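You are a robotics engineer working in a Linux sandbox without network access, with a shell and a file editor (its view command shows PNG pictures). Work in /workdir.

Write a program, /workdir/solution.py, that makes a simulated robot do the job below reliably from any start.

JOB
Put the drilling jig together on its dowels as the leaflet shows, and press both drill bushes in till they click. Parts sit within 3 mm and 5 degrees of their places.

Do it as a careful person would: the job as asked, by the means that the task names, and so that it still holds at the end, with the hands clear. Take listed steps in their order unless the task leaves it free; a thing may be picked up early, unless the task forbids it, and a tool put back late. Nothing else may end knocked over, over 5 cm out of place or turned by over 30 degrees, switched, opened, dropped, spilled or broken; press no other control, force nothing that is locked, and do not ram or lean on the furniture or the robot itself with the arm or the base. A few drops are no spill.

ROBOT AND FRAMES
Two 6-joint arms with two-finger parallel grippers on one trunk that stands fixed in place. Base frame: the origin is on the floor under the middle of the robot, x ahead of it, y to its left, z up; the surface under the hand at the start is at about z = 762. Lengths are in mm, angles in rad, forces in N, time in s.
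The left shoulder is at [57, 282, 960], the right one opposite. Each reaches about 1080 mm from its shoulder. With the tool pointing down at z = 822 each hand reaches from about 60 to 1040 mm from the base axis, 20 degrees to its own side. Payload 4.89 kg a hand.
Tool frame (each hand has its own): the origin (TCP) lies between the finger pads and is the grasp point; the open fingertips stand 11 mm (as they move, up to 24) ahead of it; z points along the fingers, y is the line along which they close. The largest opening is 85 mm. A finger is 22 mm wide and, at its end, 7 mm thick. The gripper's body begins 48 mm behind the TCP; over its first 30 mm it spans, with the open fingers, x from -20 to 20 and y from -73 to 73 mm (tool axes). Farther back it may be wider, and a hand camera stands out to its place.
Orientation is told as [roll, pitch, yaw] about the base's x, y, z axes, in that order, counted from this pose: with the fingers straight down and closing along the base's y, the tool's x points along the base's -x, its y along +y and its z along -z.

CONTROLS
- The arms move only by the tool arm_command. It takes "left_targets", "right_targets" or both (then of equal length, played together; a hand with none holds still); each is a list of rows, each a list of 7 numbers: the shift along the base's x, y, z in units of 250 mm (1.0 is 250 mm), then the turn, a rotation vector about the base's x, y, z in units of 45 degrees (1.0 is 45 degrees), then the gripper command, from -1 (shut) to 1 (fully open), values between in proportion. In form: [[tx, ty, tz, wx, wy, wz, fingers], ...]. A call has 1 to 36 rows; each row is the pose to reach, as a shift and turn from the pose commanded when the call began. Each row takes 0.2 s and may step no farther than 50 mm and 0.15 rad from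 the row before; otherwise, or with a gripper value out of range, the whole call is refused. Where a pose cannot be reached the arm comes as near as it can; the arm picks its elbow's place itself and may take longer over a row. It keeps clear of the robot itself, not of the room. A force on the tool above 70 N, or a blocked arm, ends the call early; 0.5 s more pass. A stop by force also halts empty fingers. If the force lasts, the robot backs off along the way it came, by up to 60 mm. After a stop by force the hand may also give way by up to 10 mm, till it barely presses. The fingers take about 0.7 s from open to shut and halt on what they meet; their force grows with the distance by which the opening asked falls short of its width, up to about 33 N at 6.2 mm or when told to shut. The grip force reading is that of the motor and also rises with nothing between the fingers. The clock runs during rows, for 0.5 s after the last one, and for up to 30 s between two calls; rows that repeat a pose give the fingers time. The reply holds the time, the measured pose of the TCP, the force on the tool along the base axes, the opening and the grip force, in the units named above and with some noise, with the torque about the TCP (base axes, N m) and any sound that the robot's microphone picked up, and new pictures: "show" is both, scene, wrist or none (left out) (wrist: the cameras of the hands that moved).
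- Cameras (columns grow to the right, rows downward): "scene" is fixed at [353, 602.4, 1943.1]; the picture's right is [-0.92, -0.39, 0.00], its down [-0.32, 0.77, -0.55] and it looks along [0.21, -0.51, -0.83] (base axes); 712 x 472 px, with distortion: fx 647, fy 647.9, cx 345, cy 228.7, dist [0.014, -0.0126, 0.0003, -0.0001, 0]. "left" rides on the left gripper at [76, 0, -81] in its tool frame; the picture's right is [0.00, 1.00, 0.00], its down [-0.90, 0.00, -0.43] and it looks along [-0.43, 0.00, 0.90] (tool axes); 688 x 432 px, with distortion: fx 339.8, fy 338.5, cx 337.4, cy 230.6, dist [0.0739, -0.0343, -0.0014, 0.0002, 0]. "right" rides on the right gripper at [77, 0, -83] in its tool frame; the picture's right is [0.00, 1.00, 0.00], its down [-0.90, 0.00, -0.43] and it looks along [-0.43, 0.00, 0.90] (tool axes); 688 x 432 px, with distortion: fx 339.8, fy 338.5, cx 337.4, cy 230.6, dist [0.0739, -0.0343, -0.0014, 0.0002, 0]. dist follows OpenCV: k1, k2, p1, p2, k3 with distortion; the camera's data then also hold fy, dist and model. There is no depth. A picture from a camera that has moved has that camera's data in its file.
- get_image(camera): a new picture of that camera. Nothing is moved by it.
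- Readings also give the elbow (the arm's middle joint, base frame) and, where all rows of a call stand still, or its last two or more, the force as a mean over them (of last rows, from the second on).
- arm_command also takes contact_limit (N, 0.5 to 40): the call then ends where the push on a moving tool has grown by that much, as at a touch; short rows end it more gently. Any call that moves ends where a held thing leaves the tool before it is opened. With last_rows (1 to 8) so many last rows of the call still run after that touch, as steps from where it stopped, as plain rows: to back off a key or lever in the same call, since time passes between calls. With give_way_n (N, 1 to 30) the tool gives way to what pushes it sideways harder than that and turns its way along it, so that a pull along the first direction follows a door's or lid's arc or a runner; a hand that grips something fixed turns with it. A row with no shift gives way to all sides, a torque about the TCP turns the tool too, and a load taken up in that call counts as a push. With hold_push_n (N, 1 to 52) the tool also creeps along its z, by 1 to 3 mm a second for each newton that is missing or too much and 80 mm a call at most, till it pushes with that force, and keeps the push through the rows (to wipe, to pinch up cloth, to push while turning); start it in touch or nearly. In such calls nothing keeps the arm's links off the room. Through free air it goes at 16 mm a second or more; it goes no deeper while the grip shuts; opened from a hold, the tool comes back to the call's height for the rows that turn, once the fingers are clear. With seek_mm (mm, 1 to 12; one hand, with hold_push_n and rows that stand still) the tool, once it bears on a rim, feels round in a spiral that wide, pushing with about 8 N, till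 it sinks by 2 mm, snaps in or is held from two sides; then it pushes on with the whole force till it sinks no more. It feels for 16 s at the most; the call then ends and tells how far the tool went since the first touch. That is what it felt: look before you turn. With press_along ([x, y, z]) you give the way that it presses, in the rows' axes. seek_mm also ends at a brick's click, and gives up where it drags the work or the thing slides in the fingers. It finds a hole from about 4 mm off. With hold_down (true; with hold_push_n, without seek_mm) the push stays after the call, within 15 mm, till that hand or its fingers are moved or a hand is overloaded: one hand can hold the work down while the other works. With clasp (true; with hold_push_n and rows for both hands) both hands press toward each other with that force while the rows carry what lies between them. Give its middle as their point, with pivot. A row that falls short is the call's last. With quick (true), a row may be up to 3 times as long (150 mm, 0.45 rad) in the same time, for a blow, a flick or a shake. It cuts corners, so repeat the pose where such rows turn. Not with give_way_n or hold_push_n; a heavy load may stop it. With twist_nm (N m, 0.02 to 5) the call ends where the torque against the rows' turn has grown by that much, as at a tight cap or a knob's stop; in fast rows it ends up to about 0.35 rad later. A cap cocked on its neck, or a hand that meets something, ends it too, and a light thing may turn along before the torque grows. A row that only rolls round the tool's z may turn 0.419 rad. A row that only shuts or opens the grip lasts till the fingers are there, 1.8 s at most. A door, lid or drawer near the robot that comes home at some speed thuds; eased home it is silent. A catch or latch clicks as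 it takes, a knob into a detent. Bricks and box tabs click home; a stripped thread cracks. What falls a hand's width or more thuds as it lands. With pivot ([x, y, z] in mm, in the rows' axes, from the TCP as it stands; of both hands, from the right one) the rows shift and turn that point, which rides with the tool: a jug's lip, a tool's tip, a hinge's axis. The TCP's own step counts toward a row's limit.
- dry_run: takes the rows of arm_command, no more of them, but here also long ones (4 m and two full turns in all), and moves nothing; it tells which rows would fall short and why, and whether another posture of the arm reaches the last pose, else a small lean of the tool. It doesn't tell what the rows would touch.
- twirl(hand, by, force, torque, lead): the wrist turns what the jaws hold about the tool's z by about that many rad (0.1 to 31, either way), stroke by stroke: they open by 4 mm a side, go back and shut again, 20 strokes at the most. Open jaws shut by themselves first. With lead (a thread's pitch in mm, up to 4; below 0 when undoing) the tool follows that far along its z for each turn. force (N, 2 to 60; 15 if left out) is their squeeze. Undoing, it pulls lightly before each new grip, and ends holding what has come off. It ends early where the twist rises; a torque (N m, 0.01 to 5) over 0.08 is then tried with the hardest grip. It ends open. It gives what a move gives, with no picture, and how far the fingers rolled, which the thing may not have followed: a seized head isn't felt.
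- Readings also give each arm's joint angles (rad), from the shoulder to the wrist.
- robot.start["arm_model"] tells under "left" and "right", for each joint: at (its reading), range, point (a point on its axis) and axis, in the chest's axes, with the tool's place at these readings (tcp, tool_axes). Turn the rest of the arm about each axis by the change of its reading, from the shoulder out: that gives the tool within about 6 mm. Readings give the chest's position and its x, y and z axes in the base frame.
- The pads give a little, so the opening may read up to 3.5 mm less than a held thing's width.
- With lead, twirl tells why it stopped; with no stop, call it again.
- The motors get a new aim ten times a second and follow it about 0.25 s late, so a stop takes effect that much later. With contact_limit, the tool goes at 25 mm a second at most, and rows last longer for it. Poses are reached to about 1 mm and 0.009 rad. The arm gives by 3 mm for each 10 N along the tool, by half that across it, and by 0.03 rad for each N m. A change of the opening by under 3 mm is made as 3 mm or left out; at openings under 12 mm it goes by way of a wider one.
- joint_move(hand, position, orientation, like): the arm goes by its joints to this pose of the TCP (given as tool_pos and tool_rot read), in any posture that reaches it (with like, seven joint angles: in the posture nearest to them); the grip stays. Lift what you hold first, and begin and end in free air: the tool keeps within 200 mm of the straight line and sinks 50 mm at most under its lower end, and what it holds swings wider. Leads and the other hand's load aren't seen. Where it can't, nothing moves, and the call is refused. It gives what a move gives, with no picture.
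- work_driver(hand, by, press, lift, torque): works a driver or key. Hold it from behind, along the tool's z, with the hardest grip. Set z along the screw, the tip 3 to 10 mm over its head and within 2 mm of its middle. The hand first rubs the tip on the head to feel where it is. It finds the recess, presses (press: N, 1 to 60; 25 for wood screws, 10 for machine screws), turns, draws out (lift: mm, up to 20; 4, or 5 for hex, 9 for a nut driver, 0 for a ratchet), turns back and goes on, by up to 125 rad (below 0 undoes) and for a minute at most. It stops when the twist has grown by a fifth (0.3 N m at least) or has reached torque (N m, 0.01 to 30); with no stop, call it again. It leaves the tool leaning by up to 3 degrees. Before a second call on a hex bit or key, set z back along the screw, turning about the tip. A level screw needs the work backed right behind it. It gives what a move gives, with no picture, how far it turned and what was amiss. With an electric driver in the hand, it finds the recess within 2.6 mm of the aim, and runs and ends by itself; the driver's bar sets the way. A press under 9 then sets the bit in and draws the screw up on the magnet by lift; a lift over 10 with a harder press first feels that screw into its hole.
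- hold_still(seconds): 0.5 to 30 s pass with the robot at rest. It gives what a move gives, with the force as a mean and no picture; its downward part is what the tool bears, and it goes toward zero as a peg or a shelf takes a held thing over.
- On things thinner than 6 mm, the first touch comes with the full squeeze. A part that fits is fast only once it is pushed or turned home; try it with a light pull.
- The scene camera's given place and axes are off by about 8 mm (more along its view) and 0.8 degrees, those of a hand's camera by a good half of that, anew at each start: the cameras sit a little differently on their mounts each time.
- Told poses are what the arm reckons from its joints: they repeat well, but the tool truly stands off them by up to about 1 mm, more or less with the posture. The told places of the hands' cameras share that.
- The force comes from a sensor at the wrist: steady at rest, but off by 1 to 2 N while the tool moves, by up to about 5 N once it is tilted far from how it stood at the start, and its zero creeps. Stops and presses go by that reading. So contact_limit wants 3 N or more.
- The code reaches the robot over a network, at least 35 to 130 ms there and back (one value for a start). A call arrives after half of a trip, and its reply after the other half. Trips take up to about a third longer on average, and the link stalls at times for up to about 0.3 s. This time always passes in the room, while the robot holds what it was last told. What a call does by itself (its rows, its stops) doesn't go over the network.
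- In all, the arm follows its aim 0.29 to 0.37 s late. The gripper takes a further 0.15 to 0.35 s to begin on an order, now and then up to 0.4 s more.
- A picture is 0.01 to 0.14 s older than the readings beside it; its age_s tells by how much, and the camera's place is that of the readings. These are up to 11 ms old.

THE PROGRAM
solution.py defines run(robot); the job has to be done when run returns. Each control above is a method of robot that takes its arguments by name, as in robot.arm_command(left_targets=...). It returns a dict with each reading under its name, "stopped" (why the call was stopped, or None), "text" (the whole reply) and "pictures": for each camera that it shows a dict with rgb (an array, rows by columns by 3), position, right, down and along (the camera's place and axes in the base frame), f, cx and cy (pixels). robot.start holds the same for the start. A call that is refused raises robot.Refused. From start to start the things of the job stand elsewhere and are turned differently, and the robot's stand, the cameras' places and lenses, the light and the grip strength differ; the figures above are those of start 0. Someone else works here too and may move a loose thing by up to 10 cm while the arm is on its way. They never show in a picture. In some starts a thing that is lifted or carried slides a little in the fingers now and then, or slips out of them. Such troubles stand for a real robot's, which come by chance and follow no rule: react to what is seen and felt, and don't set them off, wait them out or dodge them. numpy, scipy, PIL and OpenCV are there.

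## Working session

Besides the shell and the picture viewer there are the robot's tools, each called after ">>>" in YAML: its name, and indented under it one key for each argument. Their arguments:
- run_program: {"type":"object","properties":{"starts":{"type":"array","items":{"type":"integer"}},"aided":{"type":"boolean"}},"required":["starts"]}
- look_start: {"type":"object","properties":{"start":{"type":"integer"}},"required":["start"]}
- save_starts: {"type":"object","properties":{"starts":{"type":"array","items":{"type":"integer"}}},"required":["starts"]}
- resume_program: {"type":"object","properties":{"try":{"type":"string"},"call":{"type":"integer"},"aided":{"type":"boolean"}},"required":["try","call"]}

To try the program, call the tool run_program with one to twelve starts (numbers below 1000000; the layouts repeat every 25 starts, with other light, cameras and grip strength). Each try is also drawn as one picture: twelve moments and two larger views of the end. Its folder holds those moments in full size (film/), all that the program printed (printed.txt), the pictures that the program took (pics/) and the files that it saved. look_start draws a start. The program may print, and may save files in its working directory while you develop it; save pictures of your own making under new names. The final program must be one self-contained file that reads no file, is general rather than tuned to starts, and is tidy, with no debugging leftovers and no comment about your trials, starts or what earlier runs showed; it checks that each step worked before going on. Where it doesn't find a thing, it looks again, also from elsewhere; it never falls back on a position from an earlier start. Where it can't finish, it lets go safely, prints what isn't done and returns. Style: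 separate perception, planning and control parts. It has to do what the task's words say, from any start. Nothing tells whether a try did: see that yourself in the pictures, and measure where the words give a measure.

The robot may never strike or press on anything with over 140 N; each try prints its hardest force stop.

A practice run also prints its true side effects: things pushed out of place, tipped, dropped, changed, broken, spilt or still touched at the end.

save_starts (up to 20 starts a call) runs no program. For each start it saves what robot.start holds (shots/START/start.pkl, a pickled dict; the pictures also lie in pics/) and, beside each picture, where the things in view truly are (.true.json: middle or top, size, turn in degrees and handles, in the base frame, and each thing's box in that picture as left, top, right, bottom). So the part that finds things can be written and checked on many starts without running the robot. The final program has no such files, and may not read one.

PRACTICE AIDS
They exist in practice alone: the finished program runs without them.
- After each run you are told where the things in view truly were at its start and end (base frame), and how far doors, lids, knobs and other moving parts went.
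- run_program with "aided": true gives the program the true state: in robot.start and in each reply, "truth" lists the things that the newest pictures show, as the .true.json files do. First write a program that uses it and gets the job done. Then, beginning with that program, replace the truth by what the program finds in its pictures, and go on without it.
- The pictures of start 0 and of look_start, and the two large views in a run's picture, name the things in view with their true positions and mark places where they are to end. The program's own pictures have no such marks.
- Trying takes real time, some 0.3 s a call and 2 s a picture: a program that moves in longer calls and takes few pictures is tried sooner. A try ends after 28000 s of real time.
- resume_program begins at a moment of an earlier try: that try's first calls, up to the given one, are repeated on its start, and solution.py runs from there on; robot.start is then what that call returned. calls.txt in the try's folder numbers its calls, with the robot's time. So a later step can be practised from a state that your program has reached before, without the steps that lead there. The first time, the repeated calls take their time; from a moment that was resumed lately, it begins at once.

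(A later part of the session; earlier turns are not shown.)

```bash
cd /workdir && wc -l dev/*.py && cat build.sh && cat dev/p50_skills.py
```

```text
    21 dev/base.py
    18 dev/e1.py
    21 dev/e2.py
    56 dev/e3.py
    69 dev/e4.py
    23 dev/e5.py
    16 dev/e6.py
    97 dev/p00_head.py
   153 dev/p10_shapes.py
    79 dev/p12_kit.py
    97 dev/p14_parts.py
   116 dev/p16_bench.py
   210 dev/p20_view.py
    83 dev/p22_calib.py
    20 dev/p24_board.py
   247 dev/p26_find.py
    80 dev/p30_kin.py
   132 dev/p32_room.py
   258 dev/p34_hold.py
   153 dev/p40_arm.py
   279 dev/p50_skills.py
   249 dev/p60_job.py
    72 dev/xlib.py
  2549 total
#!/bin/bash
# build.sh dev | final
cd /workdir
if [ "$1" = final ]; then cat dev/p[0-8]*.py | grep -v '#D$' > solution.py; else cat dev/p[0-8]*.py dev/xlib.py $2 > solution.py; fi
python -c "import ast;ast.parse(open('solution.py').read())"; python -m pyflakes solution.py 2>/dev/null | head; wc -l solution.py


# ======================================================================================
# Control: looking, taking, inserting and pressing
# ======================================================================================

STILL_THERE = 0.33  # the support from which on a known part is believed to lie where it was
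GRIP_PUSH, TIP_PUSH = 20.0, 55.0  # the hardest push on a part that is held, and with the shut fingertips


@dataclass
class Load:
    """The part in a hand."""

    arm: Arm
    route: Route
    held: np.ndarray     # its pose in the tool's frame
    width: float
    sinking: np.ndarray  # the way down in the tool's frame, as it was taken up

    @property
    def part(self):
        return self.route.part

    @property
    def place(self):
        return self.arm.pose @ self.held


class Hands:
    """Works with one arm at a time, while the other waits out of the way."""

    def __init__(self, robot):
        self.arms = [Arm(robot, side) for side in ("left", "right")]
        self.reaches = [arm.kinematics for arm in self.arms]
        self.bench = Bench()
        self.unseen = [box_between((-250, -420, BENCH_LEVEL), (200, 400, 40))]  # where anything may lie
        self.busy = []  # the arms that aren't parked
        self.load = None
        self.focus = np.zeros(3)  # where the work is going on

    @property
    def clicks(self):
        return sum(arm.clicks for arm in self.arms)

    def terrain(self):
        return Terrain(self.bench.blocks() + self.unseen)

    # ---- moving about

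    def park(self, arm):
        if arm in self.busy:
            self.swing(arm, arm.kinematics.parked())
            self.busy.remove(arm)

    def travel(self, arm, target):
        for other in self.arms:
            if other is not arm:
                self.park(other)
        self.busy = [arm]
        self.swing(arm, target)

    def way_to(self, arm, target):
        load = self.load and carry(self.load.held, self.load.part.kind.skin)
        return plan_way(self.terrain(), arm.kinematics, arm.aim, target, self.load.width if self.load else arm.opening, load)

    def swing(self, arm, target):
        """Moves through free air. A hand that is hemmed in feels its way up first."""
        for _ in range(3):
            if legs := self.way_to(arm, target):
                return self.check(arm.play(legs))
            log('   HEMMED',arm.aim[:3,3],target[:3,3])  #D
            if self.way_to(arm, arm.kinematics.parked()):
                break
            arm.shift(unit(Z - arm.aim[:3, 2]) * 30, contact_limit=8)
        raise Trouble(f"there is no free way for the {arm.side} hand")

    def check(self, stopped=None):
        """Raises Trouble if the part has left the fingers, or a move through free air was stopped."""
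        if self.load and self.load.arm.gap < self.load.width - 5:
            load, self.load = self.load, None
            self.focus = load.place[:3, 3]
            raise Trouble(f"the {load.part.kind.name} slipped out of the fingers")
        if stopped:
            raise Trouble(f"a move was stopped ({stopped})")

    def picture_of(self, arm, target, distance, yaw=0.0, lean=0.0):
        """Takes a picture of a point with a hand's camera; None if the hand can't get there."""
        tool = plan_view(self.terrain(), arm.kinematics, arm.mount, np.array(target, float), distance, rad(yaw), rad(lean))
        if tool is None:
            return None
        self.travel(arm, tool)
        return arm.picture()

    def find_jig(self, views):
        """Corrects the jig's pose; tells how far it has moved."""
        others = [block for part in self.bench.known() for block in part.kind.shape.at(part.place)]
        others += self.load.part.kind.shape.at(self.load.place) if self.load else []
        fit, before = fit_jig(views, self.bench, others), self.bench.base
        log(f'   jig sup {fit.support:.2f} n {fit.count}',offset(self.bench.base,fit.place)*DEG); keep('jig',views[-1],items=[(self.bench.jig(),fit.place)])  #D
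        if fit.support > 0.4:
            self.bench.move_base(pose(fit.place[:3, 3], turn(Z * turn_of(fit.place[:3, :3])[2])))
        return np.abs(carry(self.bench.base, HOLES) - carry(before, HOLES)).max()

    def fit_in_jig(self, views, part, near):
        """The fit of a part that is thought to sit at a pose in the jig."""
        sway = 1.0 / part.kind.radius
        belief = Belief(near, (0.8, 0.8, 0.3, sway, sway, sway))
        return fit_shape(views, part.kind.shape, belief, (5, 3, 2), self.bench.blocks(part))

    # ---- taking a part

    def take(self, route, move):
        arm, part, kind = self.arms[move.hand], route.part, route.part.kind
        self.focus = part.place[:3, 3]
        arm.opening = opening_for(move.width, move.skew)
        self.travel(arm, backed(move.tool, STAND_OFF))
        view = arm.look()
        seen = sighting([view], kind, move.place, self.bench.blocks(part), 1.5)
        log(f'  take {kind.name} {arm.side} lean {np.degrees(np.arccos(min(1,-move.tool[2,2]))):.0f} skew {move.skew} w {move.width:.0f} cost {move.cost:.1f} sup {seen.support:.2f} merit {seen.merit:.2f}',offset(move.place,seen.place)*DEG,'at',move.place[:3,3].round(),truth_error(arm,kind,seen.place)); keep('take',view,items=[(kind.name,seen.place)])  #D
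        if seen.support < STILL_THERE or np.linalg.norm((seen.place - move.place)[:3, 3]) > 6:
            part.place = None
            raise Trouble(f"the {kind.name} isn't where it was")
        part.place, tool = seen.place, seen.place @ inverse(move.place) @ move.tool
        self.check(arm.follow(backed(tool, 36)))
        if arm.follow(tool, contact_limit=8) and np.linalg.norm(offset(arm.pose, tool)[:3]) > 2.5:
            log('   met',offset(tool,arm.pose)*DEG,arm.force)  #D
            self.bench.failed.append((self.focus, tool, False))
            arm.follow(backed(tool, STAND_OFF))
            raise Trouble(f"the fingers met something on their way to the {kind.name}")
        arm.set_opening(SHUT)
        log('   gap',arm.gap,'F',arm.force,'off',offset(tool,arm.pose)*DEG)  #D
        if not -4 < arm.gap - move.width < 2.5 + 20 * abs(move.skew):
            self.bench.failed.append((self.focus, tool, arm.gap < 3))
            part.place = part.place if arm.gap > 3 else None
            self.let_go(arm, max(arm.gap, move.width))
            raise Trouble(f"the fingers didn't close on the {kind.name} as they should")
        closing = np.eye(3)[np.abs((inverse(move.place) @ move.tool)[:3, 1]).argmax()]
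        held = squared_in_fingers(kind, inverse(arm.pose) @ part.place, closing)
        self.load, part.place = Load(arm, route, held, move.width, -arm.pose[2, :3]), None
        self.check(arm.shift(Z * 36, pace=8))

    def let_go(self, arm, width):
        if self.load:
            self.load.part.place, self.load = self.load.place, None
        arm.set_opening(opening_for(width))
        arm.follow(backed(arm.aim, STAND_OFF))

    def drag(self, part):
        """Draws a part that can't be grasped into the open, with the shut fingertips on its top."""
        self.focus = part.place[:3, 3]
        plan = plan_drag(self.bench, self.reaches, part)
        if plan is None:
            raise Trouble(f"the {part.kind.name} can't be grasped where it lies")
        hand, tool, way = plan
        arm = self.arms[hand]
        arm.opening = SHUT
        self.travel(arm, shifted(tool, Z * 24))
        log('  drag',part.kind.name,arm.side,way,truth_error(arm,part.kind,part.place))  #D
        if arm.shift(-Z * 30, pace=2, contact_limit=4):
            arm.shift(way, pace=3, hold_push_n=6, press_along=[0, 0, -1])
        log('   dragged',arm.force,said(arm),truth_error(arm,part.kind,part.place))  #D
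        part.place = None
        arm.shift(Z * 40)

    # ---- putting it down

    def hover(self, bias):
        """Carries the part to just above where it is best put down; returns that move and views from there."""
        load, arm, kind = self.load, self.load.arm, self.load.part.kind
        for _ in range(4):
            for move in itertools.islice(load.route.putting(self.arms.index(arm), load.held, load.width, bias), 6):
                above = shifted(move.tool, Z * (kind.depth * move.home + 7))
                if self.way_to(arm, shifted(above, Z * 20)):
                    break
            else:
                raise Trouble(f"the {kind.name} can't be put anywhere as it is held")
            self.travel(arm, shifted(above, Z * 20))
            self.focus, views = move.place[:3, 3], [arm.look()]
            touched = arm.follow(above, contact_limit=6)
            self.check()
            views.append(arm.look())
            fit = fit_held(views, kind, load.held, load.sinking)
            log(f'   held sup {fit.support:.2f} n {fit.count}',np.r_[fit.place[:3,3]-load.held[:3,3],turn_of(fit.place[:3,:3]@load.held[:3,:3].T)[1]*57.3],truth_error(arm,kind,views[-1].tool@fit.place),'TOUCHED' if touched else '',f'home {move.home} lean {np.degrees(np.arccos(min(1,-move.tool[2,2]))):.0f}'); [keep('held',v,items=[(kind.name,v.tool@fit.place)],before=load.held,sinking=load.sinking) for v in views]  #D
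            slid = np.abs(carry(fit.place, kind.core) - carry(load.held, kind.core)).max()
            load.held = fit.place
            if slid < 2.5 and not (touched and move.home):
                return move, views
            self.check(arm.shift(Z * 20))
        raise Trouble(f"the {kind.name} can't be brought to its place")

    def set_down(self):
        """Lowers the part till it stands on something, and lets go."""
        load, arm = self.load, self.load.arm
        arm.zero = arm.force
        for _ in range(6):
            if arm.shift(-Z * 50, pace=2, contact_limit=4):
                break
        arm.ease()
        log('   set at',load.place[:3,3],load.place[:3,2],arm.force,truth_error(arm,load.part.kind,load.place))  #D
        self.focus = load.place[:3, 3]
        self.let_go(arm, load.width)
        place = load.part.place
        sunk = -self.bench.terrain(load.part).room(place[None], load.part.kind.skin, 0)[0]
        load.part.place = shifted(place, Z * sunk) if abs(sunk) < 3 else None

    def insert(self, step, move, views, search_width):
        """Brings the part into its seat, as far as it goes while the fingers hold it; False if it doesn't enter."""
        load, arm, kind = self.load, self.load.arm, self.load.part.kind
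        if self.find_jig(views) > 5:
            return False
        if kind is BUSH:
            bridge = next(part for part in self.bench.parts if part.kind is BRIDGE)
            bridge.place = self.fit_in_jig(views, bridge, bridge.place).place
        goal = nearest_equal(kind, self.bench.entry(step), move.place)
        tool = goal @ inverse(load.held)

        def height():
            return load.place[2, 3] - goal[2, 3]

        def entered():
            return height() < kind.depth - (2 if kind.round else 2.5)

        for force in (12, 18):
            arm.follow(shifted(tool, Z * (kind.depth + 5)))
            arm.follow(shifted(tool, Z * (kind.depth + 2.5)))
            arm.zero = arm.force
            log('   aligned',np.r_[load.place[:3,3]-goal[:3,3],turn_of(load.place[:3,:3]@goal[:3,:3].T)]*DEG,'entry',(goal-self.bench.goal(step))[:2,3])  #D
            arm.shift(-Z * (height() + 3), pace=2, contact_limit=force - 3)
            log(f'   down h {height():.1f}',load.place[:2,3]-goal[:2,3],'F',arm.force,said(arm),truth_error(arm,kind,goal))  #D
            if not entered():
                arm.seek(force, search_width)
                log(f'   SEEK h {height():.1f}',load.place[:2,3]-goal[:2,3],'F',arm.force,said(arm),truth_error(arm,kind,goal))  #D
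            self.check()
            if entered():
                break
            arm.shift(Z * 7)
        else:
            return False
        if height() > 1.2:
            arm.push(tool if kind is DOWEL else shifted(arm.pose, -Z * height()), GRIP_PUSH)
            log(f'   more h {height():.1f}',load.place[:2,3]-goal[:2,3],'F',arm.force,said(arm),truth_error(arm,kind,goal))  #D
        arm.ease()
        place = shifted(self.bench.goal(step), Z * max(height(), 0))
        self.let_go(arm, load.width)
        load.part.place = place
        return True

    def press(self, arm, part, step, clicked):
        """Feels with the shut fingertips how high a part stands in its seat, and presses it home; False if it stays up."""
        kind, goal = part.kind, self.bench.goal(step)
        self.focus = goal[:3, 3]
        top = Z * kind.skin[:, 2].max()
        home = plan_press(self.bench.terrain(part), arm.kinematics, carry(goal, top), arm.pose)
        if home is None:
            raise Trouble(f"the {kind.name} can't be reached to press it")
        touch = shifted(home, carry(nearest_equal(kind, part.place, goal), top) - carry(goal, top))
        arm.opening, clicks = SHUT, arm.clicks
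        self.travel(arm, shifted(touch, Z * 24))
        arm.zero = arm.force

        def height():
            return (arm.pose - home)[2, 3]

        if not arm.follow(shifted(touch, Z * 3), contact_limit=6):
            arm.shift(-Z * (height() + 6), pace=2, contact_limit=6)
        log(f'   press 8 h {height():.1f}',(arm.pose-home)[:2,3],'F',arm.force,said(arm),truth_error(arm,kind,goal))  #D
        if kind is BUSH and not clicked and height() > -3:
            arm.push(shifted(home, -Z * 3), TIP_PUSH)
            log(f'   press 55 h {height():.1f}',(arm.pose-home)[:2,3],'clicks',arm.clicks-clicks,truth_error(arm,kind,goal))  #D
        elif height() > 1.2:
            arm.push(shifted(home, Z * 0.3), TIP_PUSH)
            log(f'   press 55 h {height():.1f}',(arm.pose-home)[:2,3],truth_error(arm,kind,goal))  #D
        left = height()
        part.place = shifted(goal, Z * max(left, 0))
        arm.shift(Z * 14, pace=10)
        arm.opening = 50
        arm.shift(Z * 35)
        return abs(left) < 1.5
```

```bash
cd /workdir && cat dev/p60_job.py dev/p40_arm.py
```

```text
# ======================================================================================
# The job
# ======================================================================================

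SURE, LIKELY = 0.56, 0.34  # the merits from which on a sighting is believed: at once, and when nothing better shows
TRIES_PER_STEP = 14
# How the left hand's camera looks; the right one mirrors it. At the base: y, distance, yaw, lean and opening.
CALIBRATION_LOOKS = [(20, 215, 0, 0, OPEN), (50, 185, 0, 0, 42), (40, 220, 80, 0, OPEN), (30, 210, -60, -20, 60)]
# Over its half of the bench: x, y and yaw.
NEAR_TARGETS = [(100, 60, 0), (95, 260, -15), (-90, 260, 15), (-110, 60, 0)]
FAR_TARGETS = [(-260, 100, 0), (-250, 360, 15), (-40, 430, 0), (190, 370, -30)]


class Job(Hands):
    """Finds the things, and works through the leaflet's steps."""

    def __init__(self, robot):
        super().__init__(robot)
        self.robot = robot
        self.first_views, self.first_bench = [], Bench()  # the bench as it was before the work began
        self.troubled = False

    # ---- getting ready

    def begin(self):
        """Finds the jig, how the cameras sit on the hands, and the parts."""
        self.find_workplace()
        views = []
        for arm in self.arms:
            self.calibrate(arm)
            views += self.survey(arm, NEAR_TARGETS)
        self.take_stock(views, SURE)
        self.search_widely(views, [FAR_TARGETS])
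        self.first_views, self.unseen = views, []
        self.first_bench.parts = [copy.copy(part) for part in self.bench.parts]

    def find_workplace(self):
        """Lays the work frame roughly onto the jig. While the board doesn't show, the hands' cameras look about."""
        pictures = list(self.robot.start["pictures"].values())
        looks = itertools.product((-35, 35), self.arms)
        while (rough := find_board([View(picture, told_place(picture)) for picture in pictures])) is None:
            yaw, arm = next(looks, (None, None))
            if arm is None:
                raise Trouble("the board isn't to be seen")
            self.check(arm.follow(pose(arm.aim[:3, 3], tool_axes(rad(yaw * arm.sign), rad(15)))))
            pictures.append(arm.picture()[0])
        for arm in self.arms:
            arm.kinematics.origin = rough
        self.busy = list(self.arms)

    def calibrate(self, arm):
        """Looks at the base from several sides; if it shows in too few pictures, also from farther back and ahead."""
        pictures, found = [], []
        for x in (0, -60, 60):
            for y, distance, yaw, lean, arm.opening in CALIBRATION_LOOKS:
                if picture := self.picture_of(arm, (x, y, 0), distance, arm.sign * yaw, lean):
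                    pictures.append(picture)
                    view = arm.view_of(*picture)
                    if (base := find_base(view, 0)) is not None:
                        found.append((view, base))
            log('  calibration views',len(found))  #D
            if len(found) >= 3:
                arm.set_calibration(*calibrate(*zip(*found), arm.mount))
                arm.cast = colour_cast([arm.view_of(*picture) for picture in pictures])
                return
        raise Trouble("the jig's base isn't to be seen")

    # ---- finding the parts

    def views_of(self, arm, targets, distance):
        """Views of the targets (x, y, yaw) that the hand can get to."""
        arm.opening = OPEN
        pictures = [self.picture_of(arm, (x, y, -20), distance, yaw) for x, y, yaw in targets]
        views = [arm.view_of(*picture) for picture in pictures if picture]
        [keep('survey',v,items=[]) for v in views]  #D
        return views

    def survey(self, arm, targets, turned=0):
        return self.views_of(arm, [(x, arm.sign * y, arm.sign * (yaw + turned)) for x, y, yaw in targets], 300)

    def nearest_arm(self, point):
        """The hand that is out, unless the point is well on the other's side."""
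        def effort(arm):
            return np.linalg.norm((arm.kinematics.shoulder - point)[:2]) - 120 * (arm in self.busy)

        return min(self.arms, key=effort)

    def look_round(self, point, turned=0):
        return self.views_of(self.nearest_arm(point), [(*point[:2], yaw + turned) for yaw in (-60, 0, 60)], 230)

    def check_stock(self, views):
        """Corrects the places of the loose parts, and forgets those that the views show empty."""
        for part in self.bench.known():
            others, inside = self.bench.blocks(part), carry(part.place, part.kind.core)
            if sum(view.shows(inside, others).mean() > 0.7 for view in views) > 1:
                seen = sighting(views, part.kind, part.place, others, 1.5, level=True)
                part.place = seen.place if seen.merit > LIKELY and seen.support > 0.45 else None
                log('  stock',part.kind.name,round(seen.support,2),round(seen.merit,2),seen.place[:3,3].round())  #D

    def is_clutter(self, kind, seen):
        """Whether the first views show the same as a sighting, though no such part lay there."""
        return (all(np.linalg.norm((part.place - seen.place)[:3, 3]) > kind.radius for part in self.first_bench.known(kind))
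                and sighting(self.first_views, kind, seen.place, self.first_bench.blocks(), 1.5).merit > 0.75 * seen.merit)

    def take_stock(self, views, least, middle=np.zeros(3), reach=1000.0):
        """Looks in the views for the parts that aren't known, and believes sightings from a least merit on."""
        for kind, group in itertools.groupby(self.bench.missing(), lambda part: part.kind):
            parts = list(group)
            found = [seen for seen in find_seated(views, self.bench, parts[0]) if seen.merit > LIKELY + 0.04]
            found += [seen for seen in find_resting(views, self.bench, parts[0], middle, reach)
                      if seen.merit > least and not self.is_clutter(kind, seen)]
            for seen in sorted(found, key=lambda seen: -seen.merit):
                if parts and self.bench.has_room(kind, seen.place) and not self.bench.proved_empty(seen.place):
                    parts.pop(0).place = seen.place
                    log('  spot',kind.name,round(seen.merit,2),seen.place[:3,3].round(),seen.place[:3,2].round(1))  #D

    def search_widely(self, views, areas, turned=0):
        """Adds views of more and more of the bench till all parts are known."""
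        for targets in areas:
            if self.bench.missing():
                for arm in sorted(self.arms, key=lambda arm: arm not in self.busy):
                    views += self.survey(arm, targets, turned)
                self.take_stock(views, SURE)
        self.take_stock(views, LIKELY)

    def search(self, tries):
        """Finds out how things stand: round where the work went on, and then farther off if a part is missing."""
        turned = 25 * (tries % 3 - 1)
        views = self.look_round(self.focus, turned)
        self.find_jig(views)
        self.check_stock(views)
        self.take_stock(views, SURE, self.focus, 190)
        self.search_widely(views, [NEAR_TARGETS, FAR_TARGETS], turned)

    # ---- the steps

    def choose(self, step):
        """The best route and first move for a step. A part that has fallen onto the jig is taken first."""
        kind, base = STEPS[step][0], BASE.at(self.bench.base)[0]
        parts = self.bench.known(kind)
        if not parts:
            raise Trouble(f"no {kind.name} is to be seen")
        fallen = [part for part in parts if base.distance(part.place[:3, 3] * (1, 1, 0)) < 5]
        if fallen and (plan := plan_step(self.bench, self.reaches, fallen, step))[1].cost < np.inf:
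            return plan
        return plan_step(self.bench, self.reaches, parts, step)

    def bring(self, step, tries):
        """Brings a part into the step's seat, or at least a stage nearer to it."""
        route, move = self.choose(step)
        if move.cost == np.inf or self.bench.failures_at(route.part.place) > 2:
            self.drag(route.part)
            self.troubled = True
            return
        self.take(route, move)
        for search_width in (2, 4):
            move, views = self.hover(-tries / 2)
            if not move.home:
                self.set_down()
                return
            if self.insert(step, move, views, search_width):
                return
        raise Trouble(f"the {route.part.kind.name} doesn't go in")

    def finish(self, part, step, clicked):
        """Presses a seated part home and checks by a picture that it is in its place."""
        arm = self.nearest_arm(part.place[:3, 3])
        if self.press(arm, part, step, clicked):
            views = [arm.look()]
            self.find_jig(views)
            goal = self.bench.goal(step)
            fit = self.fit_in_jig(views, part, goal)
            log(f'   check {fit.support:.2f} n {fit.count}',offset(goal,fit.place)*DEG,truth_error(arm,part.kind,goal)); keep('check',views[0],items=[(part.kind.name,fit.place)])  #D
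            if fit.support > 0.55 and np.linalg.norm(offset(goal, fit.place)[:3]) < 2.8:
                part.place, part.step = fit.place, step
                return
        part.place = None
        raise Trouble(f"the {part.kind.name} isn't home")

    def put_away(self):
        """Sets down what the hand holds, on a free spot if it can get to one, and else where it is."""
        try:
            if self.load:
                self.hover(np.inf)
        except Trouble as trouble:
            print(f"While a part was put away, {trouble}.")
        if self.load:
            self.set_down()

    def do_step(self, step):
        """Works at a step till it is done."""
        for tries in range(TRIES_PER_STEP):
            log(f'STEP {step} try {tries} t {self.robot.now:.0f} call {self.robot.calls}'); snapshot(self,step,tries)  #D
            try:
                if self.troubled or not self.bench.known(STEPS[step][0]):
                    self.put_away()
                    self.search(tries)
                self.troubled, clicks = False, self.clicks
                if self.bench.seated(step) is None:
                    self.bring(step, tries)
                if part := self.bench.seated(step):
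                    self.finish(part, step, self.clicks > clicks)
                    return
            except Trouble as trouble:
                print(f"Step {step + 1}: {trouble}.")
                log('TROUBLE',trouble)  #D
                self.troubled = True
        raise Trouble(f"step {step + 1} can't be done")

    def inspect(self):
        """Looks over the finished jig, and opens anew the step of any part that should show and doesn't."""
        views = self.look_round(carry(self.bench.base, POCKETS[1] / 2))
        self.find_jig(views)
        for part in self.bench.placed():
            fit = self.fit_in_jig(views, part, part.place)
            log(f'   final {part.step} {fit.support:.2f} n {fit.count}',offset(self.bench.goal(part.step),fit.place)[:3])  #D
            if fit.count > 40 and fit.support < 0.3:
                part.place = part.step = None

    def work(self):
        for _ in range(2):
            if self.bench.open_steps():
                for step in self.bench.open_steps():
                    self.do_step(step)
                self.inspect()

    def leave(self):
        """Lets go of what is held, and takes the hands away."""
        for action in (self.put_away, *(functools.partial(self.park, arm) for arm in self.arms)):
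            try:
                action()
            except Trouble as trouble:
                print(f"While the hands were taken away, {trouble}.")


def run(robot):
    job = Job(robot)
    try:
        job.begin()
        job.work()
    except Trouble as trouble:
        print(f"Giving up: {trouble}.")
        log('GAVE UP',trouble)  #D
    finally:
        job.leave()
    undone = [f"step {step + 1} ({STEPS[step][0].name})" for step in job.bench.open_steps()]
    print("Not done: " + ", ".join(undone) + "." if undone else "The jig is put together.")


# ======================================================================================
# Control: one arm
# ======================================================================================

ROWS_PER_CALL, ROW_SHIFT, ROW_TURN = 36, 44.0, 0.135


class Trouble(Exception):
    """Something didn't go as planned; the text tells what."""


def rows_along(leg):
    """Poses along a leg, evenly spaced and each within one row's step of the one before."""
    shifts = np.linalg.norm(np.diff(leg[:, :3, 3], axis=0), axis=1)
    turns = np.linalg.norm(turn_of(leg[1:, :3, :3] @ leg[:-1, :3, :3].transpose(0, 2, 1)), axis=1)
    along = np.r_[0, np.cumsum(np.maximum(shifts / ROW_SHIFT, turns / ROW_TURN) + 1e-9)]
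    marks = np.interp(np.linspace(0, along[-1], int(along[-1]) + 2)[1:-1], along, np.arange(len(leg)))
    return [blend(leg[int(mark)], leg[int(mark) + 1], mark % 1) for mark in marks] + [leg[-1]]


class Arm:
    """Moves one hand. Its poses are those of the true gripper, in the work frame."""

    def __init__(self, robot, side):
        self.robot, self.side = robot, side
        self.sign = 1 if side == "left" else -1
        self.kinematics = Kinematics(robot.start, side)
        self.reading = robot.start
        self.opening = OPEN
        self.gripper = np.eye(4)
        self.told_mount = inverse(self.told_pose) @ told_place(robot.start["pictures"][side])
        self.mount, self.cast = self.told_mount, (0.0, 0.0)
        self.told_aim, self.averaged = self.told_pose, 1
        self.clicks = 0
        self.zero = np.zeros(3)  # what the force reads with nothing touched

    def read(self, name):
        return np.array(self.reading[f"{self.side}_{name}"], float)

    def from_told(self, tool):
        return inverse(self.kinematics.origin) @ tool @ self.gripper

    @property
    def told_pose(self):
        return pose(self.read("tool_pos"), Rotation.from_euler("xyz", self.read("tool_rot")).as_matrix() @ DOWN)

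    @property
    def pose(self):
        return self.from_told(self.told_pose)

    @property
    def aim(self):
        """The commanded pose. The tool scatters round it, so moves are reckoned from it and not from the last reading."""
        return self.from_told(self.told_aim)

    @property
    def gap(self):
        return float(self.read("finger_gap"))

    @property
    def force(self):
        return self.read("contact_force") @ self.kinematics.origin[:3, :3]

    def set_calibration(self, mount, gripper, base):
        """Takes the true places of camera and gripper, and moves the work frame onto the base."""
        self.gripper, self.mount = gripper, inverse(gripper) @ mount
        self.kinematics.origin = self.kinematics.origin @ pose(base[:3, 3], turn(Z * turn_of(base[:3, :3])[2]))

    def command(self, targets, **options):
        """Plays one row for each pose; returns why it stopped, or None."""
        begin, targets = self.told_aim, self.kinematics.origin @ np.array(targets) @ inverse(self.gripper)
        fingers = np.clip(2 * self.opening / OPEN - 1, -1, 1)
        rows = [np.r_[(row - begin)[:3, 3] / 250, turn_of(row[:3, :3] @ begin[:3, :3].T) / (np.pi / 4), fingers].tolist()
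                for row in targets]
        try:
            self.reading = self.robot.arm_command(**{f"{self.side}_targets": rows}, **options)
        except self.robot.Refused as refusal:
            raise Trouble(f"a move was refused ({refusal})") from refusal
        stopped, aim = self.reading["stopped"], targets[-1]
        self.clicks += any(line.startswith("heard") and ("snap" in line or "click" in line)
                           for line in self.reading["text"].splitlines())
        if stopped and "row's line" in stopped:
            way = unit((aim - begin)[:3, 3])
            aim = pose(aim[:3, 3] + way * ((self.told_pose - aim)[:3, 3] @ way), aim[:3, :3])
        elif stopped or "hold_push_n" in options:
            aim, self.averaged = self.told_pose, 0
        if not stopped and np.linalg.norm(self.force) < 4:
            self.averaged = min(self.averaged + 1, 5)
            near = np.linalg.norm(offset(aim, self.told_pose) / (2, 2, 2, 0.02, 0.02, 0.02)) < 1
            aim = blend(aim, self.told_pose, 1 / self.averaged if near else 1)
        self.told_aim = aim
        return stopped

    def play(self, legs, **options):
        """Moves along legs of poses that begin at the aim; returns why it stopped, or None."""
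        rows = [row for leg in legs for row in rows_along(leg) + [leg[-1]]]
        for some in batches(rows, ROWS_PER_CALL):
            if stopped := self.command(some, **options):
                return stopped
        return None

    def follow(self, target, **options):
        """Moves to a pose on the straight way; returns why it stopped, or None."""
        return self.play([straight_leg(self.aim, target)], **options)

    def shift(self, way, pace=ROW_SHIFT, **options):
        """Moves the aim along a straight way, pace mm a row; returns why it stopped, or None."""
        count = min(int(np.linalg.norm(way) / pace) + 1, ROWS_PER_CALL)
        return self.command([shifted(self.aim, way * (k + 1) / count) for k in range(count)], **options)

    def stand(self, rows, **options):
        return self.command([self.aim] * rows, **options)

    def seek(self, force, width):
        """Feels round for the hole that a part stands on the rim of, and pushes it in."""
        self.stand(5, hold_push_n=force, press_along=[0, 0, -1], seek_mm=width)

    def push(self, target, force):
        """Pushes down toward a pose till the tool is there, bears that force or a click is heard; then eases off.

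        Under load the arm yields sideways too, which would cock the part; each step makes up for that.
        """
        clicks = self.clicks
        for _ in range(30):
            apart, felt = (target - self.pose)[:3, 3], self.force - self.zero
            log('      push',apart,felt)  #D
            if apart[2] > 0 or felt[2] > force or self.clicks > clicks:
                break
            aside = (np.clip(0.9 * apart, -0.8, 0.8) + felt / 7) * (1, 1, 0)
            if self.command([shifted(self.aim, aside - Z * np.clip((force + 2 - felt[2]) / 1.8, 1, 3))] * 2):
                break
        self.ease()

    def ease(self):
        """Takes the load off the tool without moving it."""
        if np.linalg.norm(self.force - self.zero) > 3:
            self.command([blend(self.aim, pose(self.pose[:3, 3], self.aim[:3, :3]), share) for share in (0.4, 0.7, 1)])

    def set_opening(self, opening):
        self.opening = opening
        self.stand(2)

    def picture(self):
        self.stand(1)
        return self.robot.get_image(camera=self.side)["pictures"][self.side], self.gap

    def view_of(self, picture, gap):
        return View(picture, self.mount, self.from_told(told_place(picture) @ inverse(self.told_mount)), gap, self.cast)

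    def look(self):
        return self.view_of(*self.picture())
```

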